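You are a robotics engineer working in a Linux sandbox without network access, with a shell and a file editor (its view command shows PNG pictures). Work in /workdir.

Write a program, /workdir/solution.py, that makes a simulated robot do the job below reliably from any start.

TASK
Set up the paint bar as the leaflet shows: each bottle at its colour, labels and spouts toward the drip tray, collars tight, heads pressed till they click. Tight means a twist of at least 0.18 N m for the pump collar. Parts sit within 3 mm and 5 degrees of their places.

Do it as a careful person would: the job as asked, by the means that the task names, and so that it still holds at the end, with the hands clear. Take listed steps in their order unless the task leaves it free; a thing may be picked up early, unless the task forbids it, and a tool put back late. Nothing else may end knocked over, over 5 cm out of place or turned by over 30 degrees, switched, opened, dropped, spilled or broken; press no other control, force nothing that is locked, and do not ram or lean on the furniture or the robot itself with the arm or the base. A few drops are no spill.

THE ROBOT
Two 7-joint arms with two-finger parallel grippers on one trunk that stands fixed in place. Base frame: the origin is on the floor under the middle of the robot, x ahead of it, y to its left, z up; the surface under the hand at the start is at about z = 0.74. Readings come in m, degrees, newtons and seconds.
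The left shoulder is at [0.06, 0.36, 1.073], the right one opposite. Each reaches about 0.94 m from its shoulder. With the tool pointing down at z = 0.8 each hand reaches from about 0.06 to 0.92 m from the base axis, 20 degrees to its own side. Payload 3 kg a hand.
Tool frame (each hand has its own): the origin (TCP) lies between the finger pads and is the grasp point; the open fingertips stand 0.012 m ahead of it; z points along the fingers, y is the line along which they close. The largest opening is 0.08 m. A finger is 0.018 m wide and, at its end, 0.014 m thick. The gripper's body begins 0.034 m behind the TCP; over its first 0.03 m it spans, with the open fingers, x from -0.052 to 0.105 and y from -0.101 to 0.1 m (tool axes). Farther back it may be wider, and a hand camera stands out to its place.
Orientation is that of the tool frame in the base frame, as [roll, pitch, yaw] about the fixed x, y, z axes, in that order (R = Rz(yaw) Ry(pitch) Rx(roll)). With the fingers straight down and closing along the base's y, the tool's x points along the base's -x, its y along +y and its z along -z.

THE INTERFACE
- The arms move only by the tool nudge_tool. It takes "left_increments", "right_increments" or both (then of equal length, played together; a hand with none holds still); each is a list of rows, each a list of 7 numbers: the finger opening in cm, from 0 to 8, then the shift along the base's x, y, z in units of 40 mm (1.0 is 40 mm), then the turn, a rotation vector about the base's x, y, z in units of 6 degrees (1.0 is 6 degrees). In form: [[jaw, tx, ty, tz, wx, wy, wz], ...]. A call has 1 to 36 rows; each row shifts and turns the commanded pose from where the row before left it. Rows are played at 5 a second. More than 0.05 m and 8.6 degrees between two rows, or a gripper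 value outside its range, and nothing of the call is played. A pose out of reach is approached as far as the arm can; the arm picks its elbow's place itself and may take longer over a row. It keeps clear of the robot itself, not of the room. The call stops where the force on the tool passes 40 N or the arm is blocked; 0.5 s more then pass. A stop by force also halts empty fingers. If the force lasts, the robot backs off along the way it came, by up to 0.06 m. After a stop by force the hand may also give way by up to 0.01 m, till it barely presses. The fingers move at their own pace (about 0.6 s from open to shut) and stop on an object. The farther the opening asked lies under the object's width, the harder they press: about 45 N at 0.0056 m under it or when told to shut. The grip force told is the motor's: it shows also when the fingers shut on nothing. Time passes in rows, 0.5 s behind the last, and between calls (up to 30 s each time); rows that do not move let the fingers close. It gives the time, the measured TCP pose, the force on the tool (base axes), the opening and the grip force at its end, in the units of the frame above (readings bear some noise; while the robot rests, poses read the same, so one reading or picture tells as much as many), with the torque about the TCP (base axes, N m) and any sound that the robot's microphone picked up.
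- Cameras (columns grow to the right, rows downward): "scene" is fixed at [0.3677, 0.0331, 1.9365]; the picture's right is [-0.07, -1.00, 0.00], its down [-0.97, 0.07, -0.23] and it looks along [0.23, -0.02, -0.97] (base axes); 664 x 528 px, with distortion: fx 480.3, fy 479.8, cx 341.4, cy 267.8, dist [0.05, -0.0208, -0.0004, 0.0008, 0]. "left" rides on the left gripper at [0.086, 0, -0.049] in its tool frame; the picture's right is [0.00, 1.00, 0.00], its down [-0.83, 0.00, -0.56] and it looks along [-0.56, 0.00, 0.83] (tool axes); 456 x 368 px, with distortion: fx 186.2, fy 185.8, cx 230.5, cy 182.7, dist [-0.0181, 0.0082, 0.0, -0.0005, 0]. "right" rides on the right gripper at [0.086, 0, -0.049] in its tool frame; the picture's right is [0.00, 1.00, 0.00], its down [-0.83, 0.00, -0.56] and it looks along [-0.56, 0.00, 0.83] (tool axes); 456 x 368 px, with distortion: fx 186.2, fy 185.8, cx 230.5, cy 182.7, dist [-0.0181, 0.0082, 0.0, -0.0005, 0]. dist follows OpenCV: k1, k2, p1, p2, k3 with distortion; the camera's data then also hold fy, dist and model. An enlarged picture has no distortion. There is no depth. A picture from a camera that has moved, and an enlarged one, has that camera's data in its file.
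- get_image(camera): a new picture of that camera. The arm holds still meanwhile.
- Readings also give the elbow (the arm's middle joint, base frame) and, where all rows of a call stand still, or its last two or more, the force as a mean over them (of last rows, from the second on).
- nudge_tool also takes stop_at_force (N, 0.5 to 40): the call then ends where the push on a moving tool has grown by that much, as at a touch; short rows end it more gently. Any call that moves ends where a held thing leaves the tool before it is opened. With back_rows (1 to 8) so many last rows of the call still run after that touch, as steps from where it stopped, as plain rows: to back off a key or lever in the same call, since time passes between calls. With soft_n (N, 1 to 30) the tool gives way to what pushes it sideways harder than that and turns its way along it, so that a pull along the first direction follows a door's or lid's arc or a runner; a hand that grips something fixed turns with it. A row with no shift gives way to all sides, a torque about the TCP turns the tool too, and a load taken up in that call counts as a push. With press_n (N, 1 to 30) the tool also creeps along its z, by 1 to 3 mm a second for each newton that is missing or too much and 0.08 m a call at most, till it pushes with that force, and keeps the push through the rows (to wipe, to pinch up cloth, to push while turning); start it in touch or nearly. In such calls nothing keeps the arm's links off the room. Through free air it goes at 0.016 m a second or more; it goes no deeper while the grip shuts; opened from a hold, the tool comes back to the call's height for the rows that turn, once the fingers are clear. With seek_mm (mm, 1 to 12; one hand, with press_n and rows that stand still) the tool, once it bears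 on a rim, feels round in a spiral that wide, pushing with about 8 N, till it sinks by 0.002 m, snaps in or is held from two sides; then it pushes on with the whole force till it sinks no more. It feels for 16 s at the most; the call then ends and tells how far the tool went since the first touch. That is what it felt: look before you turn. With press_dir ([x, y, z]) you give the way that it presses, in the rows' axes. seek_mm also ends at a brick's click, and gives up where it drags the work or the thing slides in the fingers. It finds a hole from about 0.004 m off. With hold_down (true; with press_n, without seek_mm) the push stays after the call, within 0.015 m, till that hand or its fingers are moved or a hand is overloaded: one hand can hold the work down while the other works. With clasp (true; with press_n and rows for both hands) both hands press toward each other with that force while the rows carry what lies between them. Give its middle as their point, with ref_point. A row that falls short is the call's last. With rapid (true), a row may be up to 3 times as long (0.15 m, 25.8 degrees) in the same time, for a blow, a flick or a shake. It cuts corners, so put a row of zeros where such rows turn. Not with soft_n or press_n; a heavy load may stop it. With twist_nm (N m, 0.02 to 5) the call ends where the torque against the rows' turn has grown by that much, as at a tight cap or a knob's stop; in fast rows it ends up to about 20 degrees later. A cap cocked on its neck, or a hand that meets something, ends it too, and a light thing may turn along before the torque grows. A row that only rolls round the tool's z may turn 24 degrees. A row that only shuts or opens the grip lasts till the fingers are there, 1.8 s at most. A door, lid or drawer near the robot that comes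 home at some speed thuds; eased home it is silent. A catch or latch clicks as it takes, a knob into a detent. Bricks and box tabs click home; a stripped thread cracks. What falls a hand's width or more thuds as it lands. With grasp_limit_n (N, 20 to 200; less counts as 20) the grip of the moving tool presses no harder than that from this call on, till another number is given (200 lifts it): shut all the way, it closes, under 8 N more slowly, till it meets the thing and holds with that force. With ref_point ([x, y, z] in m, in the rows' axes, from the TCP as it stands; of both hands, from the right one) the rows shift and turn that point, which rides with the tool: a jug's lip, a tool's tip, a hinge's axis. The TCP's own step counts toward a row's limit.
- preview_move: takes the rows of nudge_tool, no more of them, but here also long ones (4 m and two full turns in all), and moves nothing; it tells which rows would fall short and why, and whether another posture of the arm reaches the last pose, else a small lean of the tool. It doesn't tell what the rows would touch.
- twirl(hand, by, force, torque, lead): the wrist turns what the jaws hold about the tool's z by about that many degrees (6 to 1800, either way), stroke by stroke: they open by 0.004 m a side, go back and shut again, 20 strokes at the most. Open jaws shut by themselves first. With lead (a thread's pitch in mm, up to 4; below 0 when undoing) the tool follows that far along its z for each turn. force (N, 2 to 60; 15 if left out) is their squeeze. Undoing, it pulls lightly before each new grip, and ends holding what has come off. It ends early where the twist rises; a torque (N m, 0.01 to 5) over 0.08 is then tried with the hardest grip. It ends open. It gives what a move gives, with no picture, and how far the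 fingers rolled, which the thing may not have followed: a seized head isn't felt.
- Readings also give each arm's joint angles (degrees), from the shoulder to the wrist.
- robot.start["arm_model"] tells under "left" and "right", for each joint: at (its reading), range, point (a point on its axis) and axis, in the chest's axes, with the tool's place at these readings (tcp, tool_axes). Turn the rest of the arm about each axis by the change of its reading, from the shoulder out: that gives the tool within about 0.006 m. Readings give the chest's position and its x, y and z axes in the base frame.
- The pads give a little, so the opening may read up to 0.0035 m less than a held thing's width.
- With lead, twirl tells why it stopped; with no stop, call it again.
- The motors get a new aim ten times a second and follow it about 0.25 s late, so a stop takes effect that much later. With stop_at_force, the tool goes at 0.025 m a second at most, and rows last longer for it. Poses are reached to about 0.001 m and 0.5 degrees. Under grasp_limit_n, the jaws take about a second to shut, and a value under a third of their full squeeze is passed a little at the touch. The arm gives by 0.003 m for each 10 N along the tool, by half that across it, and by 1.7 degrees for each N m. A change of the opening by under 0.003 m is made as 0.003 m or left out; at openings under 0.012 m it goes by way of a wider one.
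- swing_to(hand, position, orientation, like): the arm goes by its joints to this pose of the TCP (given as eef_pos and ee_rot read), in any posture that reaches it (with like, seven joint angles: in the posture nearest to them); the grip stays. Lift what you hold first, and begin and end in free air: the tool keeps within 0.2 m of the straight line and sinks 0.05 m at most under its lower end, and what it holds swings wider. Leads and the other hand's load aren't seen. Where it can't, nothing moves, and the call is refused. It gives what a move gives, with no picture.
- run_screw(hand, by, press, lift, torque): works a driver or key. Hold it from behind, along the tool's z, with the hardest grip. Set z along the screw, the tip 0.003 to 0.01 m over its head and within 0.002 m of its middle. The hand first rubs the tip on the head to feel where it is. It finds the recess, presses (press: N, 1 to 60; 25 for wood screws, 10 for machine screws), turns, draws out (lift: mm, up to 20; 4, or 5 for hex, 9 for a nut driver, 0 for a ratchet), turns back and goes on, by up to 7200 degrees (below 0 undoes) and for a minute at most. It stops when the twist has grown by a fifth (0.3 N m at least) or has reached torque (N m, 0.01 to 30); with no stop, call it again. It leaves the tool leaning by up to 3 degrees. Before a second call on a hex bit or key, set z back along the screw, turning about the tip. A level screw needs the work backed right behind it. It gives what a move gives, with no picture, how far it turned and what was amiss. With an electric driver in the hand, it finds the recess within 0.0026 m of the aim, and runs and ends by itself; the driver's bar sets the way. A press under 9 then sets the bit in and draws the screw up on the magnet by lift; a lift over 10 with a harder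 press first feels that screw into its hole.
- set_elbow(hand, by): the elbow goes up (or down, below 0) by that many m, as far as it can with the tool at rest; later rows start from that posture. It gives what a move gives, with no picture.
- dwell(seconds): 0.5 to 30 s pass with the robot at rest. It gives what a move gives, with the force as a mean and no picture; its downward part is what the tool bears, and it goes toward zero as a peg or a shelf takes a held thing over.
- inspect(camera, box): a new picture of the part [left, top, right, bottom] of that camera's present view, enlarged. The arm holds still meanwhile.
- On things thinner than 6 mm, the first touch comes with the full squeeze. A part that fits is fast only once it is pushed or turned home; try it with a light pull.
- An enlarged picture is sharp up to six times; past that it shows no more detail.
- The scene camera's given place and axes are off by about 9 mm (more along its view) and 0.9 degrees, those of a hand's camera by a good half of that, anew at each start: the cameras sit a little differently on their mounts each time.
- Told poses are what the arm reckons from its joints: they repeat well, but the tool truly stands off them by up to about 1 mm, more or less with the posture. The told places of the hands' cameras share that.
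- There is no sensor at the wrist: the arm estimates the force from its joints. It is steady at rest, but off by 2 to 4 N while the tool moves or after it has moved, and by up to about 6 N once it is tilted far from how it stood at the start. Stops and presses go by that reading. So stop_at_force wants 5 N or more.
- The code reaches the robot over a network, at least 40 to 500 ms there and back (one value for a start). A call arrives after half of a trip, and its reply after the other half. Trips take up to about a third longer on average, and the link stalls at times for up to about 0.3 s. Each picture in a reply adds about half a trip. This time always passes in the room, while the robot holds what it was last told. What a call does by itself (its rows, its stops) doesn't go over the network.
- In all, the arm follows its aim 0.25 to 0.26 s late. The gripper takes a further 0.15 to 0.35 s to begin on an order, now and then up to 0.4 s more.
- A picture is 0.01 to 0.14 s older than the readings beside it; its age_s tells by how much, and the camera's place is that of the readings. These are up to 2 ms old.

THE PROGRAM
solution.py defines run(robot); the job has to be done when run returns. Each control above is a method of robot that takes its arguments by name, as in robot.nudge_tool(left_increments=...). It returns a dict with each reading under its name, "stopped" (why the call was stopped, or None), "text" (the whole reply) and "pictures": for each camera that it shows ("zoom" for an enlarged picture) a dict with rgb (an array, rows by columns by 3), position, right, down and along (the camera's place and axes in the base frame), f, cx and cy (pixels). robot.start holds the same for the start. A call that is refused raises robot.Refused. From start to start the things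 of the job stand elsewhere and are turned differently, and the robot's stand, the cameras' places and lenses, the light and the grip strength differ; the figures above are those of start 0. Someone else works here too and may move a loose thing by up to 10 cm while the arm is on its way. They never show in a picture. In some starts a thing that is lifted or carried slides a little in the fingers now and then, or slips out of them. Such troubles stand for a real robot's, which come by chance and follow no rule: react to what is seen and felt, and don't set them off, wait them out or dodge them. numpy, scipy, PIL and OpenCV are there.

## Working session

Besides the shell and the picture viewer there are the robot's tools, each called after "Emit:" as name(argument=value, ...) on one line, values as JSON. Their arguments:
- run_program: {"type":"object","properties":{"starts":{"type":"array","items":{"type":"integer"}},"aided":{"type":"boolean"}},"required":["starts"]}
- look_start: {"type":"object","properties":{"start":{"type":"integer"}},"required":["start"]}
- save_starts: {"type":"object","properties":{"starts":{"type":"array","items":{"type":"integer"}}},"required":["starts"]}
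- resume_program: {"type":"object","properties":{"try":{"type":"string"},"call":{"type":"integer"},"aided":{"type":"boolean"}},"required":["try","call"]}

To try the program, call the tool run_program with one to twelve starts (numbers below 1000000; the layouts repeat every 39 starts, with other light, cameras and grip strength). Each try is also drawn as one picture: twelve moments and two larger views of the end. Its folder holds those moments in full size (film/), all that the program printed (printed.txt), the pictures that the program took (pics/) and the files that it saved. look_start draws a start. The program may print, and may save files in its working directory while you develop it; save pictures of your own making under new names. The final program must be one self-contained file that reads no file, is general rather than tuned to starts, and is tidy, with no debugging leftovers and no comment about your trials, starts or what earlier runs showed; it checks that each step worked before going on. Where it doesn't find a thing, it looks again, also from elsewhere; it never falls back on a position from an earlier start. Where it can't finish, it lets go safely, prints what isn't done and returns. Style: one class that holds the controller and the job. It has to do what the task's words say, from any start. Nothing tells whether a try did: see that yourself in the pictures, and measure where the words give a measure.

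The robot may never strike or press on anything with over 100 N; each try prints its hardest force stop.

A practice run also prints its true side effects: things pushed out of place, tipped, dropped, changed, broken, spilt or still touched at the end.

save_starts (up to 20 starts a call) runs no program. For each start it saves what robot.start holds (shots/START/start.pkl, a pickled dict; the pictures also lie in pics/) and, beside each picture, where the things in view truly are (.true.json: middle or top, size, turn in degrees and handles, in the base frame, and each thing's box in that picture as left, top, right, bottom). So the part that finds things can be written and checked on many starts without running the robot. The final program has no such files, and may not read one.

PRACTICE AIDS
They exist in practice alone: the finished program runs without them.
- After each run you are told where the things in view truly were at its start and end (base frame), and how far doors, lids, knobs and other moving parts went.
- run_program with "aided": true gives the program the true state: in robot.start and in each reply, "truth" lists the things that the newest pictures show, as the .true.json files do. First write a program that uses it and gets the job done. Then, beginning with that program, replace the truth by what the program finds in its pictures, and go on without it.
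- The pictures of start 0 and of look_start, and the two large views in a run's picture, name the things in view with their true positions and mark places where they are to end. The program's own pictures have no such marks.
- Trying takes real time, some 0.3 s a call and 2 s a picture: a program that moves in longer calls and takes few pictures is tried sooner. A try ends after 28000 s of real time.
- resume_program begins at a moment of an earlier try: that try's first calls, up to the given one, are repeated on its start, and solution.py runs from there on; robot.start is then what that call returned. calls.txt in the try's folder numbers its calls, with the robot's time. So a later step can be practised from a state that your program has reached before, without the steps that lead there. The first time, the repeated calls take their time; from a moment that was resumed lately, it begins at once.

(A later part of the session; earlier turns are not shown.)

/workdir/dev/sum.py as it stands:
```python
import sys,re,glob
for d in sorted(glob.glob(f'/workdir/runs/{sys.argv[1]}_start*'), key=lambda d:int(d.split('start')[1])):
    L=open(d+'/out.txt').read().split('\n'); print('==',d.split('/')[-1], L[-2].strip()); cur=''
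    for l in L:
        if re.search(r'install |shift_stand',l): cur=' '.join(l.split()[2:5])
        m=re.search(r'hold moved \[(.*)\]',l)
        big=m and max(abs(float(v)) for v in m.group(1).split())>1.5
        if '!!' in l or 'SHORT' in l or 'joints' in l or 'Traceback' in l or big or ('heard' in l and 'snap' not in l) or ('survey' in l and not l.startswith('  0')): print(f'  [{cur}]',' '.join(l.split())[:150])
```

Emit:
run_program(starts=[10,18,5,16], aided=true)

```text
start 10: the program ran to its end; ended at 2076 s after 1077 calls; force stops 0; side effects: none; picture: runs/023_start10/film.png
truly, at the start (base frame, m): paint bar stand middle [0.881, -0.118, 0.761], turned -171.0 degrees; square yellow paint bottle middle [0.5, 0.171, 0.796], turned -60.0 degrees; pump barrel middle [0.658, -0.179, 0.813], turned -113.0 degrees; square blue paint bottle middle [0.549, 0.298, 0.796], turned -16.0 degrees; pump barrel middle [0.631, -0.244, 0.813], turned -113.0 degrees; square green paint bottle middle [0.725, 0.047, 0.796], turned -112.0 degrees; pump barrel middle [0.604, -0.308, 0.813], turned -113.0 degrees; drip tray middle [0.81, 0.254, 0.748], turned -89.0 degrees; steel grate middle [0.7, 0.278, 0.752], turned -70.0 degrees; pump collar middle [0.584, -0.084, 0.752], turned 49.0 degrees; pump head middle [0.561, -0.138, 0.774], turned -113.0 degrees; pump collar middle [0.438, -0.177, 0.754], turned 29.0 degrees; pump head middle [0.534, -0.203, 0.774], turned -113.0 degrees; pump collar middle [0.55, -0.421, 0.748], turned -3.0 degrees; pump head middle [0.507, -0.268, 0.774], turned -113.0 degrees; drying board middle [0.545, -0.208, 0.788], turned -113.0 degrees
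truly, at the end (base frame, m): paint bar stand middle [0.521, 0.06, 0.761], turned -157.0 degrees; square yellow paint bottle middle [0.604, 0.057, 0.808], turned -157.0 degrees; pump barrel middle [0.604, 0.057, 0.841], turned -99.0 degrees; square blue paint bottle middle [0.536, 0.028, 0.808], turned -157.0 degrees; pump barrel middle [0.535, 0.028, 0.841], turned -98.0 degrees; square green paint bottle middle [0.467, -0.001, 0.808], turned -157.0 degrees; pump barrel middle [0.467, -0.001, 0.841], turned -67.0 degrees; drip tray middle [0.507, 0.094, 0.758], turned -157.0 degrees; steel grate middle [0.507, 0.094, 0.766], turned -157.0 degrees; pump collar middle [0.536, 0.028, 0.86], turned -171.0 degrees; pump head middle [0.594, 0.08, 0.906], turned -156.0 degrees; pump collar middle [0.604, 0.057, 0.86], turned -144.0 degrees; pump head middle [0.525, 0.051, 0.905], turned -157.0 degrees; pump collar middle [0.467, -0.001, 0.86], turned -153.0 degrees; pump head middle [0.457, 0.022, 0.905], turned -156.0 degrees
the stand is out of reach
the stand has moved
the blue bottle has slipped out of the fingers
The paint bar is set up.

start 18: the program ran to its end; ended at 1916 s after 1028 calls; force stops 0; side effects: none; picture: runs/023_start18/film.png
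truly, at the start (base frame, m): paint bar stand middle [0.864, -0.021, 0.761], turned 172.0 degrees; square yellow paint bottle middle [0.48, 0.171, 0.796], turned 116.0 degrees; pump barrel middle [0.785, -0.17, 0.813], turned -90.0 degrees; square blue paint bottle middle [0.668, 0.35, 0.796], turned 37.0 degrees; pump barrel middle [0.785, -0.24, 0.813], turned -90.0 degrees; square green paint bottle middle [0.564, 0.245, 0.796], turned -9.0 degrees; pump barrel middle [0.785, -0.31, 0.813], turned -90.0 degrees; drip tray middle [0.774, 0.344, 0.748], turned -87.0 degrees; steel grate middle [0.65, 0.144, 0.752], turned -170.0 degrees; pump collar middle [0.488, -0.149, 0.748], turned 88.0 degrees; pump head middle [0.68, -0.17, 0.774], turned -90.0 degrees; pump collar middle [0.435, -0.219, 0.748], turned 83.0 degrees; pump head middle [0.68, -0.24, 0.774], turned -90.0 degrees; pump collar middle [0.765, -0.429, 0.748], turned -23.0 degrees; pump head middle [0.68, -0.31, 0.774], turned -90.0 degrees; drying board middle [0.693, -0.24, 0.788], turned -90.0 degrees
truly, at the end (base frame, m): paint bar stand middle [0.46, 0.019, 0.761], turned 142.0 degrees; square yellow paint bottle middle [0.498, -0.053, 0.808], turned 142.0 degrees; pump barrel middle [0.499, -0.053, 0.841], turned -75.0 degrees; square blue paint bottle middle [0.44, -0.007, 0.808], turned 142.0 degrees; pump barrel middle [0.44, -0.008, 0.841], turned -39.0 degrees; square green paint bottle middle [0.381, 0.038, 0.808], turned 142.0 degrees; pump barrel middle [0.381, 0.038, 0.841], turned -38.0 degrees; drip tray middle [0.482, 0.049, 0.758], turned 142.0 degrees; steel grate middle [0.483, 0.048, 0.766], turned 141.0 degrees; pump collar middle [0.381, 0.038, 0.86], turned -72.0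 degrees; pump head middle [0.515, -0.034, 0.905], turned 141.0 degrees; pump collar middle [0.498, -0.053, 0.86], turned -94.0 degrees; pump head middle [0.456, 0.012, 0.906], turned 142.0 degrees; pump collar middle [0.44, -0.007, 0.86], turned -158.0 degrees; pump head middle [0.396, 0.058, 0.906], turned 142.0 degrees
the collar has moved
the collar isn't where it was
The paint bar is set up.

start 5: the program ran to its end; ended at 1850 s after 1009 calls; force stops 0; side effects: none; picture: runs/023_start5/film.png
truly, at the start (base frame, m): paint bar stand middle [0.731, 0.0, 0.761], turned -16.0 degrees; square yellow paint bottle middle [0.599, 0.349, 0.796], turned -115.0 degrees; pump barrel middle [0.833, -0.192, 0.813], turned -82.0 degrees; square blue paint bottle middle [0.458, 0.396, 0.796], turned -7.0 degrees; pump barrel middle [0.843, -0.261, 0.813], turned -82.0 degrees; square green paint bottle middle [0.59, 0.196, 0.796], turned 85.0 degrees; pump barrel middle [0.853, -0.33, 0.813], turned -82.0 degrees; drip tray middle [0.799, 0.299, 0.748], turned -99.0 degrees; steel grate middle [0.693, 0.347, 0.752], turned 103.0 degrees; pump collar middle [0.512, -0.031, 0.748], turned 15.0 degrees; pump head middle [0.729, -0.207, 0.774], turned -82.0 degrees; pump collar middle [0.427, -0.14, 0.748], turned -49.0 degrees; pump head middle [0.739, -0.276, 0.774], turned -82.0 degrees; pump collar middle [0.504, -0.319, 0.748], turned 91.0 degrees; pump head middle [0.749, -0.345, 0.774], turned -82.0 degrees; drying board middle [0.752, -0.274, 0.788], turned -82.0 degrees
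truly, at the end (base frame, m): paint bar stand middle [0.64, -0.003, 0.761], turned -76.0 degrees; square yellow paint bottle middle [0.656, 0.078, 0.808], turned -76.0 degrees; pump barrel middle [0.657, 0.078, 0.841], turned -47.0 degrees; square blue paint bottle middle [0.673, 0.006, 0.808], turned -76.0 degrees; pump barrel middle [0.674, 0.006, 0.841], turned -17.0 degrees; square green paint bottle middle [0.691, -0.067, 0.808], turned -76.0 degrees; pump barrel middle [0.692, -0.066, 0.841], turned -47.0 degrees; drip tray middle [0.606, -0.011, 0.758], turned -76.0 degrees; steel grate middle [0.606, -0.011, 0.766], turned 104.0 degrees; pump collar middle [0.656, 0.078, 0.86], turned -173.0 degrees; pump head middle [0.632, 0.073, 0.905], turned -77.0 degrees; pump collar middle [0.691, -0.067, 0.86], turned 124.0 degrees; pump head middle [0.649, 0.0, 0.905], turned -77.0 degrees; pump collar middle [0.673, 0.006, 0.86], turned -85.0 degrees; pump head middle [0.667, -0.072, 0.905], turned -77.0 degrees
the collar has moved
the collar isn't where it was
The paint bar is set up.

start 16: the program ran to its end; ended at 1777 s after 956 calls; force stops 0; side effects: none; picture: runs/023_start16/film.png
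truly, at the start (base frame, m): paint bar stand middle [0.678, 0.097, 0.761], turned -43.0 degrees; square yellow paint bottle middle [0.48, 0.281, 0.796], turned -154.0 degrees; pump barrel middle [0.785, -0.12, 0.813], turned -90.0 degrees; square blue paint bottle middle [0.478, 0.511, 0.796], turned 100.0 degrees; pump barrel middle [0.785, -0.19, 0.813], turned -90.0 degrees; square green paint bottle middle [0.588, 0.374, 0.796], turned -52.0 degrees; pump barrel middle [0.785, -0.26, 0.813], turned -90.0 degrees; drip tray middle [0.794, 0.424, 0.748], turned -97.0 degrees; steel grate middle [0.706, 0.398, 0.752], turned -92.0 degrees; pump collar middle [0.494, 0.046, 0.748], turned -149.0 degrees; pump head middle [0.68, -0.12, 0.774], turned -90.0 degrees; pump collar middle [0.437, -0.19, 0.748], turned -140.0 degrees; pump head middle [0.68, -0.19, 0.774], turned -90.0 degrees; pump collar middle [0.616, -0.345, 0.748], turned 104.0 degrees; pump head middle [0.68, -0.26, 0.774], turned -90.0 degrees; drying board middle [0.693, -0.19, 0.788], turned -90.0 degrees
truly, at the end (base frame, m): paint bar stand middle [0.601, 0.099, 0.761], turned -58.0 degrees; square yellow paint bottle middle [0.59, 0.179, 0.808], turned -58.0 degrees; pump barrel middle [0.59, 0.179, 0.841], turned -58.0 degrees; square blue paint bottle middle [0.63, 0.117, 0.808], turned -58.0 degrees; pump barrel middle [0.631, 0.117, 0.841], turned -61.0 degrees; square green paint bottle middle [0.67, 0.054, 0.808], turned -58.0 degrees; pump barrel middle [0.67, 0.054, 0.841], turned -59.0 degrees; drip tray middle [0.571, 0.08, 0.758], turned -58.0 degrees; steel grate middle [0.571, 0.08, 0.766], turned -58.0 degrees; pump collar middle [0.59, 0.179, 0.86], turned 25.0 degrees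; pump head middle [0.569, 0.165, 0.905], turned -58.0 degrees; pump collar middle [0.63, 0.117, 0.86], turned 74.0 degrees; pump head middle [0.61, 0.104, 0.905], turned -58.0 degrees; pump collar middle [0.67, 0.054, 0.86], turned -46.0 degrees; pump head middle [0.649, 0.041, 0.904], turned -59.0 degrees
The paint bar is set up.
```

```bash
cd /workdir && python3 dev/sum.py 023; cat dev/lg.sh; grep -n "twists" runs/023_start*/out.txt | cut -c1-260
```

```text
== 023_start5 1009  1850  end; real 1665 cpu 66
  [install collar8] 392 752 !! the collar has moved
  [install collar8] 406 782 !! the collar isn't where it was
  [install collar8] 406 782 survey
  [install head16] 930 1711 hold moved [-0.5 -0.6 0.5 -0.3 2.2 0.8]
  [install head15] 978 1786 survey
== 023_start10 1077  2076  end; real 1742 cpu 100
  [shift_stand [520. 60.] 70 142 !! the stand is out of reach
  [shift_stand [520. 60.] 72 146 survey
  [shift_stand [440. 40.] 129 264 !! the stand has moved
  [shift_stand [440. 40.] 131 268 survey
  [install tray3] 255 520 hold moved [ 0.8 -1. -1.6 -0.5 -1.3 0.2]
  [install blue bottle6] 368 740 !! the blue bottle has slipped out of the fingers
  [install blue bottle6] 370 743 survey
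  [install barrel12] 523 1058 hold moved [ 0.1 -0.3 -4. -0. -0. 0. ]
  [install collar10] 831 1643 hold moved [ 0.1 -0.2 -2. -0.8 0.1 0. ]
  [install collar10] 926 1818 . joints [87.4, 16.3, -46.6, 123.3, 16.5, 46.5, -29.6]
== 023_start16 956  1777  end; real 1526 cpu 63
  [install collar8] 492 936 . joints [-34.9, 16.9, 55.6, 126.0, -19.9, 45.8, -126.2]
  [install head14] 867 1600 survey
  [install head15] 900 1664 survey
  [install head15] 925 1712 survey
== 023_start18 1028  1916  end; real 1610 cpu 69
  [shift_stand [460. 20.] 104 202 . joints [-1.2, -3.6, 45.2, 137.5, 3.6, 45.2, 81.5]
  [shift_stand [460. 20.] 113 212 . joints [-4.7, -2.3, 48.5, 136.4, 2.7, 44.8, -78.1]
  [shift_stand [460. 20.] 116 216 . joints [-6.8, 4.4, 45.1, 130.2, -4.2, 47.0, -138.9]
  [install tray3] 141 267 hold moved [-0.2 -0.8 -2.6 -1.5 -0.1 0. ]
  [install yellow bottle5] 192 355 . joints [-7.1, 11.1, 52.8, 125.4, -12.1, 48.5, 93.2]
  [install yellow bottle5] 195 363 . joints [-16.3, 16.0, 60.7, 123.4, -18.7, 50.1, -84.2]
  [install collar9] 539 1017 !! the collar has moved
  [install collar9] 553 1043 !! the collar isn't where it was
  [install collar9] 553 1043 survey
  [install collar9] 585 1109 . joints [-0.1, -2.9, 46.2, 135.9, 3.1, 46.0, -136.1]
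  [install collar9] 687 1297 . joints [96.6, 11.6, -51.8, 128.5, 12.7, 45.1, -63.8]
  [install collar10] 699 1317 . joints [63.1, -6.0, -48.0, 145.9, -7.1, 38.3, -39.4]
  [install collar10] 702 1322 . joints [77.1, -7.3, -61.6, 145.1, -10.1, 39.0, -136.0]
  [install collar10] 808 1516 . joints [111.0, 15.5, -61.6, 128.0, 18.8, 46.1, -2.9]
  [install head14] 949 1764 survey
  [install head14] 978 1820 survey
  [install head14] 1004 1872 . joints [-13.6, 11.6, 49.3, 125.2, -12.0, 48.1, 3.4]
  [install head15] 1017 1897 . joints [-4.4, 12.4, 50.6, 123.2, -12.7, 49.4, -6.1]
  [install head15] 1023 1907 . joints [-7.2, 8.4, 51.4, 123.6, -8.2, 51.5, -30.9]
#!/bin/bash
# lg.sh RUN from to  (call numbers)
awk -v a=$2 -v b=$3 '$1>=a && $1<=b' /workdir/runs/$1/out.txt | sed 's/stopped in row/STOP/; s/(\(right\|left\) hand): the force on.*//; s/step \[[^]]*\]//' | tr -s ' ' | cut -c1-150
runs/023_start10/out.txt:352:682  1360     twists 0 -2 -9 3 -6 3 7 -8 7 13 -16 -11 0 17 -8 -14 1 11 9 1 10 1 7 0 -9 -5 -1 -5 -6 8 6 -12 -3 -2 -9 3 -5 21 5 18 35 50
runs/023_start10/out.txt:377:805  1591     twists 1 -11 -5 -3 -1 8 14 -13 -3 8 21 7 -3 7 9 -2 1 13 -4 0 3 22 -1 6 0 8 4 21 8 1 7 7 13 0 2 7 5 19 32 36 48
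runs/023_start10/out.txt:402:924  1814     twists -13 6 -4 -1 7 -2 12 -10 6 15 20 16 6 5 7 -7 11 -7 0 6 5 3 -1 3 7 7 -4 -13 3 3 8 -15 13 5 -3 1 12 35 63 17 15
runs/023_start16/out.txt:227:490   931     twists 14 1 -11 5 4 3 14 -3 0 7 6 -16 2 -8 -3 2 -2 2 -3 -8 7 7 -3 -3 -1 13 8 -5 -9 -10 1 -11 -1 0 10 0 7 48 52 22 34
runs/023_start16/out.txt:253:607  1148     twists -2 7 -5 11 0 15 13 6 12 0 -6 -1 10 7 7 2 0 14 11 6 17 -1 -5 11 -8 4 4 7 -10 -2 2 -6 -8 -12 11 9 3 37 31 35 48
runs/023_start16/out.txt:279:728  1367     twists -1 3 5 -3 0 0 -11 4 2 4 2 8 7 5 -2 -1 5 1 -3 3 -4 -5 -4 6 -2 1 11 5 -5 8 5 7 2 8 5 7 4 39 18 11 35
runs/023_start18/out.txt:240:524   988     twists -13 -7 -14 -2 5 -12 16 -1 -12 1 -8 0 10 -15 -6 -18 -7 -12 5 -9 3 -11 1 -9 -14 3 -6 -3 -8 -14 -8 0 -16 -4 -5 4 -5 8 52 34 -2
runs/023_start18/out.txt:306:685  1294     twists -9 -8 -1 -3 4 -7 -11 -10 -3 -9 -3 -8 -7 -11 -3 0 -2 -12 -9 -10 -16 4 -9 -4 8 -8 2 -25 -9 6 -10 -1 0 -9 3 -3 -1 31 23 38 47
runs/023_start18/out.txt:334:806  1511     twists -4 -9 -3 -3 0 2 -1 -1 -1 -5 -1 1 -5 -10 0 -11 -4 -14 0 -11 0 2 -7 1 2 -11 -3 -6 -1 -3 -2 7 -5 1 6 4 3 16 31 47 61
runs/023_start5/out.txt:269:548  1045     twists 4 -5 -3 0 3 -2 -10 -13 -6 -2 12 11 -14 16 3 -8 -20 2 -3 -18 4 -12 2 14 14 -13 4 -9 -5 2 5 -15 -3 5 6 11 -6 24 38 26 41
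runs/023_start5/out.txt:305:683  1292     twists 17 18 16 19 13 5 16 10 19 18 9 18 13 14 11 21 21 10 7 16 18 17 26 13 12 25 20 17 4 9 26 15 21 14 11 23 21 55 26 46 65
runs/023_start5/out.txt:329:794  1495     twists 13 19 16 15 18 9 16 2 16 16 23 10 15 23 28 24 15 19 18 11 9 14 21 14 25 18 19 15 13 23 15 17 20 30 2 25 17 50 23 40 50
```

View /workdir/runs/023_start10/film.png

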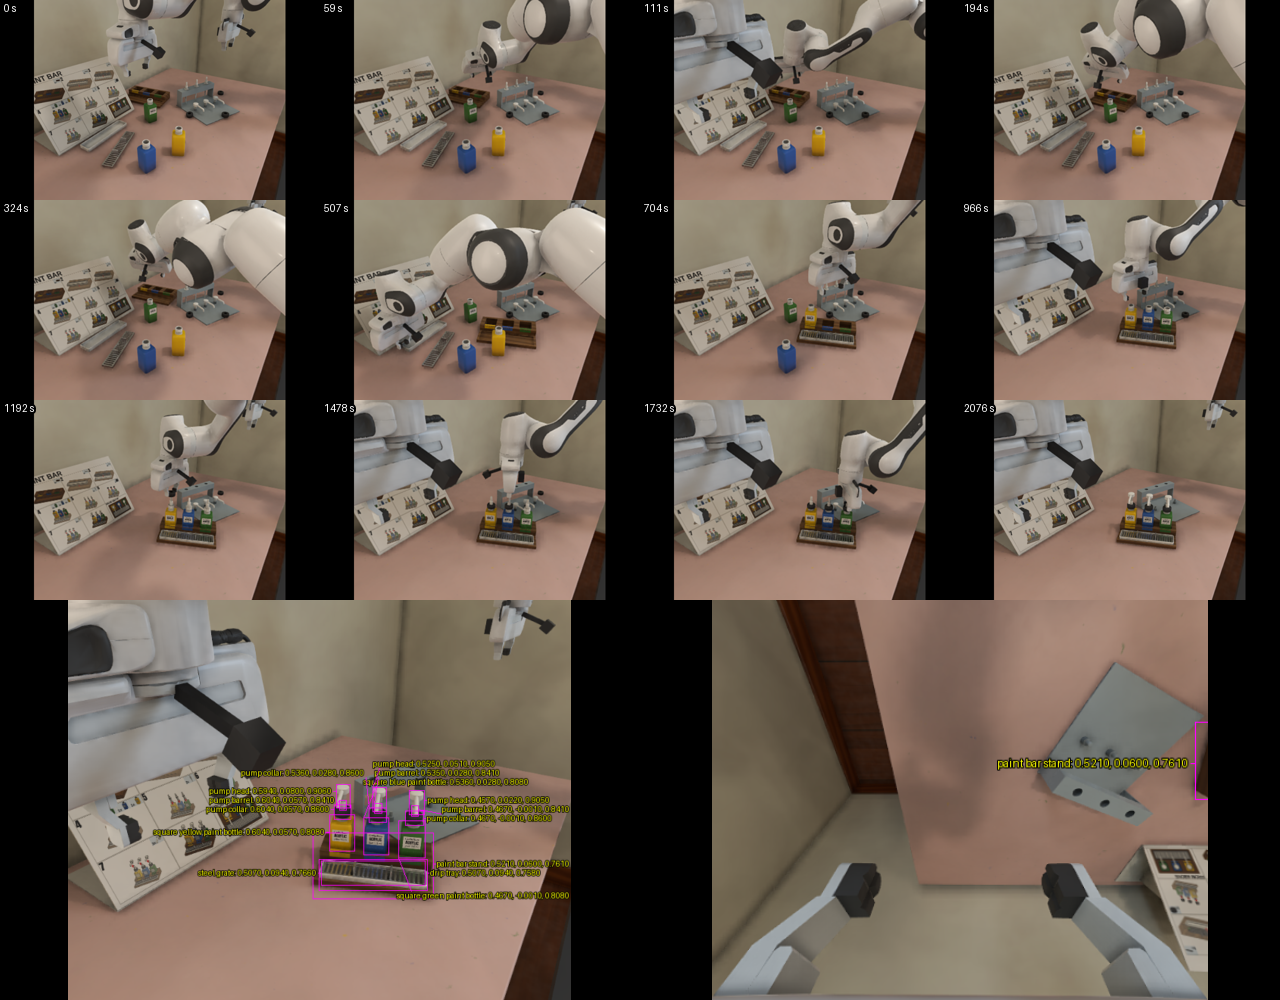

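```bash
cd /workdir && dev/lg.sh 023_start10 48 200 | grep -v "  \. \(left\|right\) " | cut -c1-140 | head -60; echo; dev/lg.sh 023_start10 355 420 | cut -c1-140 | head -50
```

```text
 51 93 fit#2 stand n6 q 0.87/0.82 at [ 880.6 -117.4 740. ] -170.7 err [-0.4 0.6 0. ] dyaw 0.3 tilt 0.0/0 mount [1.28, 1.51, 2.13, -0.7, -0.3
 51 93 fit#3 stand n8 q 0.84/0.83 at [ 880.7 -117.9 739.9] -170.8 err [-0.3 0.1 -0.1] dyaw 0.2 tilt 0.0/0
 51 93 fit#4 stand n8 q 0.84/0.83 at [ 880.7 -117.8 739.9] -170.8 err [-0.3 0.2 -0.1] dyaw 0.2 tilt 0.0/0
 51 93 fit#5 board n8 q 0.85/0.81 at [ 545.3 -207.6 739.9] -112.9 err [ 0.3 0.4 -0.1] dyaw 0.1 tilt 0.0/0
 51 93 fit#6 board n8 q 0.84/0.81 at [ 545.4 -207.6 739.9] -112.9 err [ 0.4 0.4 -0.1] dyaw 0.1 tilt 0.0/0
 51 93 fit#7 leaflet n8 q 0.40/0.28 at [896. 231. 740.] -89.5 err [-57. 6. -0.] dyaw 0.5 tilt 0.0/0
 51 93 fit#8 leaflet n8 q 0.93/0.89 at [956. 224.5 740. ] -90.2 err [ 3. -0.5 0. ] dyaw -0.2 tilt 0.0/0
 51 93 fit#9 tray n8 q 0.69/0.62 at [806.6 250.7 739.9] 88.5 err [-3.4 -3.3 -0.1] dyaw -2.5 tilt 0.0/0
 51 93 fit#10 tray n8 q 0.68/0.61 at [806.5 250.5 739.9] 88.6 err [-3.5 -3.5 -0.1] dyaw -2.4 tilt 0.0/0
 51 93 fit#11 grate n8 q 0.84/0.79 at [693.7 274.4 740. ] 109.2 err [-6.3 -3.6 0.5] dyaw -0.8 tilt 0.0/0
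 51 93 fit#12 grate n8 q 0.83/0.72 at [693.2 274.6 740. ] 109.4 err [-6.8 -3.4 0.5] dyaw -0.6 tilt 0.0/0
 51 93 fit#13 bottle n8 q 0.85/0.81 at [499.2 171.3 740. ] 25.4 err [-0.8 0.3 -0. ] dyaw -4.6 tilt 0.0/0
 51 93 fit#14 bottle n8 q 0.87/0.83 at [499.2 171.6 740. ] 30.1 err [-0.8 0.6 -0. ] dyaw 0.1 tilt 0.0/0
 51 93 fit#15 bottle n8 q 0.85/0.82 at [549.1 298.8 740. ] -16.0 err [0.1 0.8 0. ] dyaw 0.0 tilt 0.0/0
 51 93 fit#16 bottle n8 q 0.85/0.83 at [549. 298.8 740. ] 71.6 err [-0. 0.8 0. ] dyaw -2.4 tilt 0.0/0
 51 93 fit#17 bottle n8 q 0.82/0.78 at [724.4 47.1 740.1] -17.7 err [-0.6 0.1 0.1] dyaw 4.3 tilt 0.0/0
 51 93 fit#18 bottle n8 q 0.81/0.76 at [724.6 47.3 740. ] 68.8 err [-0.5 0.3 0. ] dyaw 0.8 tilt 0.0/0
 51 93 drag_stand
 51 93 shift_stand [820.7 -97.9 739.9]/-171 0 [36]
 56 116 fit#19 stand n2 q 0.88/0.84 at [ 880.5 -118. 740.1] -170.8 err [-0.5 -0. 0.1] dyaw 0.2 tilt 0.0/0
 56 116 fit#20 stand n2 q 0.88/0.84 at [ 880.5 -118. 740.1] -170.8 err [-0.5 -0. 0.1] dyaw 0.2 tilt 0.0/0
 56 116 take stand0 plan(right cost 5.4 at [74. 64.6 34. ] head -0 lean 0 yaw 0)
 59 124 fit#21 stand n1 q 0.93/0.82 at [ 880.5 -117.5 740.3] -170.8 err [-0.5 0.6 0.3] dyaw 0.2 tilt 0.1/0
 59 124 fit#22 stand n3 q 0.85/0.78 at [ 880.5 -117.8 740.3] -170.8 err [-0.5 0.2 0.3] dyaw 0.2 tilt 0.0/0
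 63 131 . right 7 [ 817.9 -192.7 775. ] F [0.2, -1.3, 0.4] T [0.3, 0.01, 0.22] w 0.0298 
 70 142 shift_stand [520. 60. 740.]/-156 12
 70 142 !! the stand is out of reach
 72 146 survey
 91 186 fit#23 stand n8 q 0.84/0.82 at [ 830. -102.2 739.8] -174.3 err [-1. 0.8 -0.2] dyaw -0.3 tilt 0.0/0
 91 186 fit#24 stand n8 q 0.84/0.81 at [ 830. -102.4 739.8] -174.3 err [-1. 0.6 -0.2] dyaw -0.3 tilt 0.0/0
 91 186 fit#25 board n8 q 0.83/0.78 at [ 545.2 -207.5 739.8] -113.0 err [ 0.2 0.5 -0.2] dyaw 0.0 tilt 0.0/0
 91 186 fit#26 board n8 q 0.83/0.78 at [ 545.2 -207.5 739.8] -112.9 err [ 0.2 0.5 -0.2] dyaw 0.1 tilt 0.0/0
 91 186 fit#27 leaflet n8 q 0.90/0.87 at [955.9 224.6 740. ] -90.2 err [ 2.9 -0.4 0. ] dyaw -0.2 tilt 0.0/0
 91 186 fit#28 leaflet n8 q 0.90/0.87 at [956. 224.6 740. ] -90.2 err [ 3. -0.4 0. ] dyaw -0.2 tilt 0.0/0
 91 186 fit#29 tray n8 q 0.68/0.61 at [806. 250.2 739.9] 89.4 err [-4. -3.8 -0.1] dyaw -1.6 tilt 0.0/0
 91 186 fit#30 tray n8 q 0.69/0.61 at [805.9 250.2 739.9] 89.5 err [-4.1 -3.8 -0.1] dyaw -1.5 tilt 0.0/0
 91 186 fit#31 grate n8 q 0.85/0.77 at [693.2 273.9 740. ] 109.9 err [-6.8 -4.1 0.5] dyaw -0.1 tilt 0.0/0
 91 186 fit#32 grate n8 q 0.84/0.75 at [693.1 274. 739.9] 109.9 err [-6.9 -4. 0.4] dyaw -0.1 tilt 0.0/0
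 91 186 fit#33 bottle n8 q 0.82/0.78 at [499.5 171.8 740. ] 29.4 err [-0.5 0.8 -0. ] dyaw -0.6 tilt 0.0/0
 91 186 fit#34 bottle n8 q 0.82/0.78 at [499.5 171.8 740. ] 29.4 err [-0.5 0.8 -0. ] dyaw -0.6 tilt 0.0/0
 91 186 fit#35 bottle n8 q 0.84/0.84 at [549.3 298.9 740.1] 71.4 err [0.3 0.9 0.1] dyaw -2.6 tilt 0.0/0
 91 186 fit#36 bottle n8 q 0.84/0.85 at [549.3 298.9 740.1] 71.4 err [0.3 0.9 0.1] dyaw -2.6 tilt 0.0/0
 91 186 fit#37 bottle n8 q 0.80/0.77 at [724.3 47.3 740. ] -20.2 err [-0.7 0.3 0. ] dyaw 1.8 tilt 0.0/0
 91 186 fit#38 bottle n8 q 0.80/0.77 at [724.3 47.3 740. ] -20.2 err [-0.7 0.3 0. ] dyaw 1.8 tilt 0.0/0
 91 186 calibrate left
104 207 fit#39 stand n6 q 0.89/0.87 at [ 830.4 -103.2 740. ] -174.2 err [-0.6 -0.2 -0. ] dyaw -0.2 tilt 0.0/0 mount [0.19, 0.09, 0.14, 0.04,
104 207 calibrate right
107 216 . swing_to []
123 237 fit#40 stand n6 q 0.89/0.84 at [ 830.3 -102.4 740. ] -174.1 err [-0.7 0.6 -0. ] dyaw -0.1 tilt 0.0/0 mount [0.06, -0.08, 0.02, -0.01
123 237 fit#41 stand n8 q 0.85/0.81 at [ 829.8 -102.6 739.9] -174.4 err [-1.2 0.4 -0.1] dyaw -0.4 tilt 0.0/0
123 237 fit#42 stand n8 q 0.85/0.81 at [ 829.8 -102.4 739.9] -174.4 err [-1.2 0.6 -0.1] dyaw -0.4 tilt 0.0/0
123 237 fit#43 board n8 q 0.85/0.80 at [ 545. -207.5 739.9] -112.9 err [-0. 0.5 -0.1] dyaw 0.1 tilt 0.0/0
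123 237 fit#44 board n8 q 0.85/0.80 at [ 545. -207.5 739.9] -112.9 err [-0. 0.5 -0.1] dyaw 0.1 tilt 0.0/0
123 237 fit#45 leaflet n8 q 0.90/0.87 at [955.5 224.1 740. ] -90.2 err [ 2.6 -0.9 0. ] dyaw -0.2 tilt 0.0/0
123 237 fit#46 leaflet n8 q 0.90/0.87 at [955.5 224.1 740. ] -90.2 err [ 2.6 -0.9 0. ] dyaw -0.2 tilt 0.0/0
123 237 fit#47 tray n8 q 0.69/0.62 at [805.8 249.8 740. ] 89.6 err [-4.2 -4.2 -0. ] dyaw -1.4 tilt 0.0/0
123 237 fit#48 tray n8 q 0.69/0.62 at [804.8 249.7 740. ] 90.6 err [-5.2 -4.3 -0. ] dyaw -0.4 tilt 0.0/0
123 237 fit#49 grate n8 q 0.84/0.72 at [693. 273.2 740. ] 110.0 err [-7. -4.8 0.5] dyaw 0.0 tilt 0.0/0
123 237 fit#50 grate n8 q 0.82/0.72 at [693.3 273.4 739.9] 109.5 err [-6.7 -4.6 0.4] dyaw -0.5 tilt 0.0/0
123 237 fit#51 bottle n8 q 0.85/0.81 at [499.2 171.7 740. ] 30.9 err [-0.8 0.7 -0. ] dyaw 0.9 tilt 0.0/0

360 725 take blue bottle6 plan(left cost 0.6 at [ 0. 0. 104.] head -0 lean 0 yaw 0)
362 730 fit#145 bottle n1 q 0.99/0.90 at [549.2 297.9 740. ] -16.4 err [ 0.1 -0. 0. ] dyaw -0.4 tilt 0.2/0
362 730 fit#146 bottle n3 q 0.95/0.93 at [549.2 297.9 739.8] -16.3 err [ 0.2 -0. -0.2] dyaw -0.3 tilt 0.0/0
366 736 . left 7 [549.2 297.9 844.2] F [-0.7, 0.8, 1.3] T [-0.22, -0.03, -0.05] w 0.05 
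368 740 . left 7 [548.8 298. 880.1] F [0.6, 0.3, -0.7] T [-0.15, 0.17, -0.19] w 0.0 STOP 7 (left hand): the held thing left the tool; the co
368 740 !! the blue bottle has slipped out of the fingers
370 743 install blue bottle6
370 743 hunt blue bottle6
370 743 survey
390 781 fit#147 stand n8 q 0.87/0.85 at [520.2 60.5 740.1] -156.8 err [-0.8 0.4 0.1] dyaw 0.2 tilt 0.1/0
390 781 fit#148 stand n8 q 0.87/0.84 at [520.3 60.4 740.1] -156.8 err [-0.8 0.4 0.1] dyaw 0.2 tilt 0.1/0
390 781 fit#149 board n8 q 0.83/0.81 at [ 545. -207.9 740. ] -112.8 err [-0. 0.1 -0. ] dyaw 0.2 tilt 0.0/0
390 781 fit#150 board n8 q 0.83/0.80 at [ 545. -207.9 740. ] -112.8 err [-0. 0.1 -0. ] dyaw 0.2 tilt 0.0/0
390 781 fit#151 leaflet n8 q 0.92/0.89 at [955.7 224.5 740.1] -90.2 err [ 2.8 -0.6 0.1] dyaw -0.2 tilt 0.0/0
390 781 fit#152 leaflet n8 q 0.92/0.89 at [955.7 224.5 740.1] -90.2 err [ 2.8 -0.5 0.1] dyaw -0.2 tilt 0.0/0
390 781 fit#153 bottle n8 q 0.82/0.79 at [724.2 47.3 740.1] -19.9 err [-0.8 0.3 0.1] dyaw 2.1 tilt 0.0/0
390 781 fit#154 bottle n8 q 0.83/0.80 at [724.2 47.3 740.1] -20.0 err [-0.8 0.3 0.1] dyaw 2.0 tilt 0.0/0
390 781 fit#155 stand n8 q 0.87/0.86 at [520.2 60.5 740.1] -156.8 err [-0.8 0.5 0.1] dyaw 0.2 tilt 0.1/0
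390 781 fit#156 stand n8 q 0.87/0.86 at [520.2 60.5 740.1] -156.8 err [-0.8 0.5 0.1] dyaw 0.2 tilt 0.1/0
390 781 fit#157 board n8 q 0.83/0.80 at [ 545. -207.9 740. ] -112.8 err [-0. 0.1 -0. ] dyaw 0.2 tilt 0.0/0
390 781 fit#158 board n8 q 0.83/0.80 at [ 545. -207.9 740. ] -112.8 err [-0. 0.1 -0. ] dyaw 0.2 tilt 0.0/0
390 781 fit#159 leaflet n8 q 0.92/0.89 at [955.7 224.5 740.1] -90.2 err [ 2.8 -0.5 0.1] dyaw -0.2 tilt 0.0/0
390 781 fit#160 leaflet n8 q 0.92/0.89 at [955.7 224.5 740.1] -90.2 err [ 2.8 -0.5 0.1] dyaw -0.2 tilt 0.0/0
390 781 fit#161 bottle n8 q 0.83/0.80 at [724.2 47.3 740.1] -20.0 err [-0.9 0.3 0.1] dyaw 2.0 tilt 0.0/0
390 781 fit#162 bottle n8 q 0.82/0.79 at [724.2 47.3 740.1] 69.1 err [-0.8 0.3 0.1] dyaw 1.1 tilt 0.0/0
396 799 fit#163 bottle n3 q 0.87/0.80 at [546.6 293. 740.1] 73.3 err [-0.2 0. 0.1] dyaw -0.7 tilt 0.1/0
396 799 fit#164 bottle n3 q 0.32/0.26 at [526.3 300.7 762.4] 69.2 err [ 31.7 -12.3 -33.3] dyaw -4.8 tilt 89.7/0
400 811 fit#165 stand n2 q 0.88/0.84 at [520.7 59.7 740. ] -156.8 err [-0.3 -0.3 -0. ] dyaw 0.2 tilt 0.1/0
400 811 fit#166 stand n2 q 0.88/0.84 at [520.7 59.7 740. ] -156.8 err [-0.3 -0.3 -0. ] dyaw 0.2 tilt 0.1/0
404 818 fit#167 bottle n2 q 0.92/0.88 at [547.4 292.9 739.4] -16.4 err [ 0.4 -0.1 -0.6] dyaw -0.4 tilt 0.0/0
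404 818 fit#168 bottle n2 q 0.25/0.14 at [563.7 336.5 763.4] -15.0 err [ 2.1 -10.5 -33.9] dyaw 1.0 tilt 91.4/0
404 818 find_label left blue bottle6
410 834 take blue bottle6 plan(left cost 0.6 at [ 0. 0. 104.] head -30 lean 0 yaw 0)
412 838 fit#169 bottle n1 q 0.96/0.88 at [547.4 292.6 739.5] -16.3 err [ 0.4 -0.5 -0.5] dyaw -0.3 tilt 0.1/0
412 838 fit#170 bottle n3 q 0.89/0.86 at [547.4 292.8 739.9] -16.2 err [ 0.3 -0.2 -0.1] dyaw -0.2 tilt 0.0/0
415 843 . left 7 [546.9 292.6 844.3] F [0.1, -0.5, -0.2] T [0.12, 0.09, -0.08] w 0.05 
420 850 put blue bottle6 left 0
```

```bash
cd /workdir && dev/lg.sh 023_start16 728 956 | cut -c1-140 | head -130
```

```text
728 1367 twists -1 3 5 -3 0 0 -11 4 2 4 2 8 7 5 -2 -1 5 1 -3 3 -4 -5 -4 6 -2 1 11 5 -5 8 5 7 2 8 5 7 4 39 18 11 35
728 1367 check_seat right collar10
733 1378 fit#169 collar n2 q 0.86/0.79 at [669.5 53.9 852.4] -58.1 err [-0.5 -0.1 0.9] tilt 0.2/0
733 1378 fit#170 collar n2 q 0.89/0.82 at [669.5 53.9 852.5] -58.1 err [-0.5 -0.2 1. ] tilt 0.2/0
733 1378 install head14
737 1384 fit#171 barrel n2 q 0.95/0.85 at [589.8 179.3 864.1] -57.9 err [-0.2 0.3 0.6] tilt 0.0/0
737 1384 fit#172 barrel n2 q 0.96/0.87 at [589.8 179.3 864.1] -57.9 err [-0.2 0.3 0.6] tilt 0.1/0
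741 1393 fit#173 head n2 q 0.96/0.91 at [ 705. -119.6 759.7] -89.8 err [-0.1 0.3 -0.5] dyaw 0.2 tilt 0.4/1
741 1393 fit#174 head n2 q 0.96/0.91 at [ 705. -119.6 759.7] -89.8 err [-0.1 0.3 -0.5] dyaw 0.2 tilt 0.4/1
741 1393 take head14 plan(right cost 1.0 at [ 0. 0. 23.9] head 90 lean 12 yaw 0)
743 1400 fit#175 head n1 q 0.98/0.75 at [ 705.3 -119.6 759.6] -89.8 err [ 0.2 0.3 -0.5] dyaw 0.2 tilt 0.3/1
743 1400 fit#176 head n3 q 0.96/0.91 at [ 705. -119.6 759.7] -89.8 err [-0.1 0.3 -0.5] dyaw 0.2 tilt 0.4/1
747 1406 . right 6 [ 704.6 -119.1 784.2] F [-0.4, -1.4, 0.9] T [0.07, -0.03, 0.02] w 0.0458 
752 1413 put head14 right 0
754 1418 fit#177 head n1 q 0.85/0.44 at [590.6 179.6 923.5] -57.5 err [ 0.5 0. -0.7] dyaw -0.5 tilt 0.6/1
754 1418 hold moved [ 0.5 0.1 -0. 0.3 -0.2 0.9]
755 1418 fit#178 stand n1 q 0.80/0.68 at [600.7 99.2 739.9] -58.2 err [-0.4 0.2 -0.1] dyaw -0.2 tilt 0.2/0
755 1418 fit#179 stand n10 q 0.77/0.73 at [600.5 99.3 740. ] -58.2 err [-0.6 0.2 0. ] dyaw -0.2 tilt 0.2/0
756 1418 fit#180 barrel n1 q 0.74/0.31 at [590.1 179. 864.2] -57.9 err [0.1 0.1 0.7] tilt 0.1/0
756 1418 fit#181 barrel n3 q 0.90/0.83 at [589.8 179.3 864.1] -57.9 err [-0.2 0.3 0.6] tilt 0.0/0
759 1422 slip_on right [589.5 179. 928. ]/-149 20
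763 1428 . right 8 [589.6 178.6 923.5] F [0.5, 0.4, 3.2] T [-0.21, 0.02, 0.0] w 0.0257 
763 1428 press right 8
764 1429 . right 2 [590. 178.8 922.9] F [0.6, 0.6, 5.3] T [-0.29, 0.03, -0.01] w 0.0257 
765 1430 . right 2 [590.2 178.7 920.7] F [0.1, 0.4, 5.1] T [-0.27, 0.01, 0.01] w 0.0257 
766 1431 . right 2 [590.1 178.5 920.2] F [0.5, 1.2, 6.9] T [-0.28, -0.01, -0.01] w 0.0257 
767 1432 . right 2 [589.9 178.7 919.5] F [0.2, 0.4, 8.8] T [-0.27, 0.02, 0.0] w 0.0257 
767 1432 -> True
767 1432 press right 20
768 1433 . right 2 [590.4 179. 918.6] F [-1.4, -1.5, 11.0] T [-0.28, 0.02, 0.01] w 0.0257 
769 1434 . right 2 [590.3 179. 918.3] F [-1.7, -1.5, 13.4] T [-0.3, 0.05, 0.01] w 0.0257 
770 1435 . right 2 [590.3 178.9 917.4] F [-1.9, -1.3, 15.1] T [-0.3, 0.03, 0.01] w 0.0257 
771 1436 . right 2 [590.3 179.1 914.4] F [-1.0, 0.0, 13.1] T [-0.29, 0.01, -0.02] w 0.0257 ['heard: snap']
771 1436 -> True
771 1436 -> True
773 1440 check_seat right head14
777 1447 fit#182 head n2 q 0.83/0.78 at [590.8 178.8 890.9] -58.9 err [ 0.1 0.8 -0.7] dyaw -0.9 tilt 1.3/0
777 1447 fit#183 head n2 q 0.95/0.84 at [590.4 178.6 891.1] -58.2 err [0.1 0.4 0. ] dyaw -0.2 tilt 0.2/0
777 1447 install head15
781 1458 fit#184 barrel n2 q 0.91/0.68 at [629.9 116.5 863.7] -58.0 err [0. 0.5 0.2] tilt 0.3/0
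781 1458 fit#185 barrel n2 q 0.91/0.68 at [629.9 116.5 863.7] -58.0 err [0. 0.5 0.2] tilt 0.3/0
785 1466 fit#186 head n2 q 0.85/0.69 at [ 705. -189.9 759.5] -90.3 err [-0.2 0.3 -1. ] dyaw -0.3 tilt 1.1/1
785 1466 fit#187 head n2 q 0.75/0.69 at [ 704.7 -189.6 760. ] -90.1 err [-0.2 0.5 0.2] dyaw -0.1 tilt 0.5/1
785 1466 take head15 plan(right cost 1.0 at [ 0. 0. 23.9] head 90 lean 12 yaw 0)
787 1472 fit#188 head n1 q 0.99/0.77 at [ 705.7 -189.8 759.6] -89.9 err [ 0.5 0.2 -0.9] dyaw 0.1 tilt 1.0/1
787 1472 fit#189 head n3 q 0.91/0.73 at [ 705.3 -189.8 759.8] -90.0 err [-0.1 0.2 -0.9] dyaw 0.0 tilt 1.4/1
789 1475 . right 6 [ 704. -189.7 783.6] F [0.0, 0.0, 0.0] T [-0.2, 0.1, -0.12] w 0.0458 
794 1482 put head15 right 0
796 1487 fit#190 head n1 q 0.83/0.46 at [630.8 117.1 923.8] -58.9 err [-0.6 0.2 -1.1] dyaw 0.1 tilt 0.2/1
796 1487 hold moved [-0.1 -0.1 0. -0.2 0.2 -0.8]
797 1487 fit#191 stand n1 q 0.83/0.76 at [600.4 99. 740. ] -58.1 err [-0.7 -0. -0. ] dyaw -0.1 tilt 0.2/0
797 1487 fit#192 stand n11 q 0.78/0.74 at [600.5 99.2 740. ] -58.2 err [-0.6 0.2 -0. ] dyaw -0.2 tilt 0.2/0
798 1487 fit#193 barrel n1 q 0.88/0.35 at [629.6 116.5 863.6] -58.0 err [-0.3 0.4 0.1] tilt 0.3/0
798 1487 fit#194 barrel n3 q 0.91/0.81 at [629.9 116.6 863.7] -58.0 err [-0. 0.5 0.2] tilt 0.3/0
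801 1492 slip_on right [630.2 116.8 927.7]/-147 20
805 1497 . right 9 [630.3 116.9 923.4] F [0.1, -0.9, 4.4] T [-0.19, 0.08, -0.12] w 0.0257 
805 1497 press right 8
806 1498 . right 2 [630.2 116.9 922.4] F [0.0, 0.2, 5.9] T [-0.11, 0.03, -0.15] w 0.0257 
807 1500 . right 2 [630.3 116.8 920.8] F [1.0, -0.3, 5.7] T [-0.12, 0.12, -0.15] w 0.0257 
808 1501 . right 2 [630.2 117.2 920.2] F [0.3, -0.5, 8.9] T [-0.2, 0.13, -0.15] w 0.0257 
808 1501 -> True
808 1501 press right 20
809 1502 . right 2 [630.3 117.2 919.7] F [-0.6, -1.0, 10.4] T [-0.22, 0.12, -0.18] w 0.0257 
810 1503 . right 2 [630.6 117. 919.3] F [0.0, -0.6, 11.4] T [-0.23, 0.11, -0.19] w 0.0257 
811 1504 . right 2 [630.7 117.1 918.8] F [-1.3, -1.3, 14.9] T [-0.26, 0.14, -0.2] w 0.0257 
812 1505 . right 2 [631.2 117.3 918.3] F [-1.3, -1.5, 17.3] T [-0.28, 0.18, -0.2] w 0.0257 
813 1506 . right 2 [630.9 117.3 917.9] F [-1.0, -2.5, 19.2] T [-0.31, 0.15, -0.2] w 0.0257 
814 1507 . right 2 [631. 117.5 914.1] F [1.3, -0.7, 16.8] T [-0.33, 0.19, -0.21] w 0.0257 ['heard: snap']
814 1507 -> True
814 1507 -> True
816 1511 check_seat right head15
820 1516 fit#195 head n2 q 0.91/0.83 at [630.6 117.2 891.1] -58.0 err [-0.5 0. 0.4] dyaw -0.0 tilt 0.7/0
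820 1516 fit#196 head n2 q 0.92/0.85 at [630.6 117.2 891.1] -58.0 err [-0.5 0. 0.4] dyaw -0.0 tilt 0.6/0
820 1516 install head16
824 1528 fit#197 barrel n2 q 0.95/0.75 at [669.9 54.2 864.2] -58.2 err [-0.2 0.2 0.7] tilt 0.1/0
824 1528 fit#198 barrel n2 q 0.95/0.75 at [669.9 54.2 864.2] -58.2 err [-0.2 0.2 0.7] tilt 0.1/0
828 1536 fit#199 head n2 q 0.98/0.88 at [ 705.4 -259.6 759.8] -89.9 err [ 0.2 0.3 -0.7] dyaw 0.1 tilt 1.0/1
828 1536 fit#200 head n2 q 0.98/0.88 at [ 705.4 -259.6 759.8] -89.9 err [ 0.2 0.3 -0.7] dyaw 0.1 tilt 1.0/1
828 1536 take head16 plan(right cost 1.0 at [ 0. 0. 23.9] head 90 lean 12 yaw 0)
830 1542 fit#201 head n1 q 0.98/0.75 at [ 705.7 -259.9 759.7] -89.9 err [ 0.4 -0. -0.8] dyaw 0.1 tilt 1.0/1
830 1542 fit#202 head n3 q 0.97/0.87 at [ 705.3 -259.8 759.9] -89.7 err [ 0.1 0.1 -0.4] dyaw 0.3 tilt 0.6/1
832 1546 . right 6 [ 705.9 -259.2 783.7] F [1.0, 0.9, -0.4] T [-0.36, 0.19, 0.1] w 0.0458 
837 1553 put head16 right 0
839 1558 fit#203 head n1 q 0.89/0.62 at [669.1 54.9 923.7] -58.7 err [0.1 0.9 0.2] dyaw 0.3 tilt 1.3/0
839 1558 hold moved [-0.3 -0.1 -0. -0.5 1.2 -0.7]
840 1558 fit#204 stand n1 q 0.82/0.76 at [600.3 99.5 739.9] -58.2 err [-0.7 0.5 -0.1] dyaw -0.2 tilt 0.2/0
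840 1558 fit#205 stand n12 q 0.78/0.74 at [600.5 99.2 740. ] -58.1 err [-0.6 0.2 -0. ] dyaw -0.1 tilt 0.2/0
841 1558 fit#206 barrel n1 q 0.85/0.35 at [669.5 54.3 864.2] -58.2 err [-0.5 0.4 0.7] tilt 0.1/0
841 1558 fit#207 barrel n3 q 0.92/0.77 at [669.6 54.4 864.3] -58.2 err [-0.4 0.5 0.8] tilt 0.2/0
844 1563 slip_on right [669.9 54.4 927.8]/-148 20
848 1568 . right 8 [669.8 54.5 923.1] F [-0.2, 1.1, 4.2] T [-0.35, 0.19, -0.06] w 0.0257 
848 1568 press right 8
849 1569 . right 2 [669.8 54.5 922.2] F [-0.6, 0.9, 5.8] T [-0.36, 0.16, -0.04] w 0.0257 
850 1570 . right 2 [669.8 54.4 920.3] F [-0.9, 1.2, 5.2] T [-0.33, 0.16, -0.08] w 0.0257 
851 1571 . right 2 [669.9 54.5 919.8] F [-1.5, 0.6, 7.9] T [-0.34, 0.18, -0.06] w 0.0257 
852 1572 . right 2 [670.3 54.7 919.1] F [-1.8, 0.4, 10.0] T [-0.34, 0.19, -0.04] w 0.0257 
852 1572 -> True
852 1572 press right 20
853 1573 . right 2 [670.1 54.8 918.6] F [-1.1, -0.5, 11.6] T [-0.35, 0.18, -0.04] w 0.0257 
854 1574 . right 2 [670.2 54.3 918. ] F [-2.4, 0.8, 14.3] T [-0.33, 0.2, -0.04] w 0.0257 
855 1576 . right 2 [670.2 54.6 917.5] F [-2.3, -1.1, 16.3] T [-0.36, 0.21, -0.05] w 0.0257 
856 1577 . right 2 [670.5 54.5 913.6] F [-2.3, 1.8, 13.4] T [-0.31, 0.12, -0.05] w 0.0257 ['heard: snap']
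856 1577 -> True
856 1577 -> True
858 1581 check_seat right head16
862 1586 fit#208 head n2 q 0.95/0.90 at [669.8 54.1 890.6] -58.5 err [-0.6 -0. 0.3] dyaw 0.5 tilt 0.6/1
862 1586 fit#209 head n2 q 0.95/0.90 at [669.8 54.1 890.6] -58.5 err [-0.6 -0. 0.3] dyaw 0.5 tilt 0.6/1
862 1586 install head14
867 1600 fit#210 barrel n2 q 0.69/0.38 at [589.9 179.9 864.1] -57.8 err [-0.1 0.9 0.6] tilt 0.0/0
867 1600 fit#211 barrel n2 q 0.69/0.38 at [589.9 179.9 864.1] -57.8 err [-0.1 0.9 0.6] tilt 0.0/0
867 1600 survey
885 1635 fit#212 stand n8 q 0.75/0.73 at [600.2 99. 740.1] -58.4 err [-0.9 -0. 0.1] dyaw -0.4 tilt 0.2/0
885 1635 fit#213 stand n8 q 0.75/0.74 at [600.2 99. 740.1] -58.4 err [-0.9 0. 0.1] dyaw -0.4 tilt 0.2/0
885 1635 fit#214 board n8 q 0.84/0.77 at [ 691.9 -190.3 739.8] -89.7 err [-0.1 -0.3 -0.2] dyaw 0.3 tilt 0.0/0
885 1635 fit#215 board n8 q 0.84/0.77 at [ 691.9 -190.3 739.8] -89.7 err [-0.1 -0.3 -0.2] dyaw 0.3 tilt 0.0/0
885 1635 fit#216 leaflet n8 q 0.91/0.81 at [952.6 382.5 740. ] -91.4 err [ 2.7 -0.5 0. ] dyaw -0.4 tilt 0.0/0
885 1635 fit#217 leaflet n8 q 0.92/0.80 at [952.6 382.5 740. ] -91.4 err [ 2.6 -0.5 0. ] dyaw -0.4 tilt 0.0/0
885 1635 fit#218 stand n8 q 0.74/0.73 at [600.3 99.1 740.1] -58.3 err [-0.7 0.1 0.1] dyaw -0.3 tilt 0.2/0
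885 1635 fit#219 stand n8 q 0.74/0.72 at [600.2 99.1 740.1] -58.3 err [-0.8 0. 0.1] dyaw -0.3 tilt 0.2/0
885 1635 fit#220 board n8 q 0.84/0.76 at [ 691.9 -190.3 739.8] -89.7 err [-0.1 -0.3 -0.2] dyaw 0.3 tilt 0.0/0
885 1635 fit#221 board n8 q 0.84/0.77 at [ 691.9 -190.3 739.8] -89.7 err [-0.1 -0.3 -0.2] dyaw 0.3 tilt 0.0/0
885 1635 fit#222 leaflet n8 q 0.92/0.81 at [952.6 382.5 740. ] -91.4 err [ 2.7 -0.5 0. ] dyaw -0.4 tilt 0.0/0
885 1635 fit#223 leaflet n8 q 0.92/0.81 at [952.6 382.5 740. ] -91.4 err [ 2.7 -0.5 0. ] dyaw -0.4 tilt 0.0/0
890 1646 fit#224 barrel n2 q 0.76/0.59 at [590. 179.8 864.2] -58.0 err [-0. 0.8 0.7] tilt 0.1/0
890 1646 fit#225 barrel n2 q 0.76/0.59 at [590. 179.8 864.2] -58.0 err [-0. 0.8 0.7] tilt 0.1/0
895 1655 fit#226 head n2 q 0.94/0.85 at [590.3 178.8 890.8] -58.3 err [ 0. 0.6 -0.3] dyaw -0.3 tilt 0.3/0
895 1655 fit#227 head n2 q 0.94/0.85 at [590.3 178.8 890.8] -58.3 err [ 0. 0.6 -0.3] dyaw -0.3 tilt 0.3/0
895 1655 install head15
900 1664 fit#228 barrel n2 q 0.55/0.37 at [630. 116.3 863.7] -58.2 err [-1. -0.7 0.2] tilt 0.1/0
900 1664 fit#229 barrel n2 q 0.41/0.32 at [617.5 113.7 863.7] -58.2 err [-13.6 -3.5 0.2] tilt 0.5/0
```

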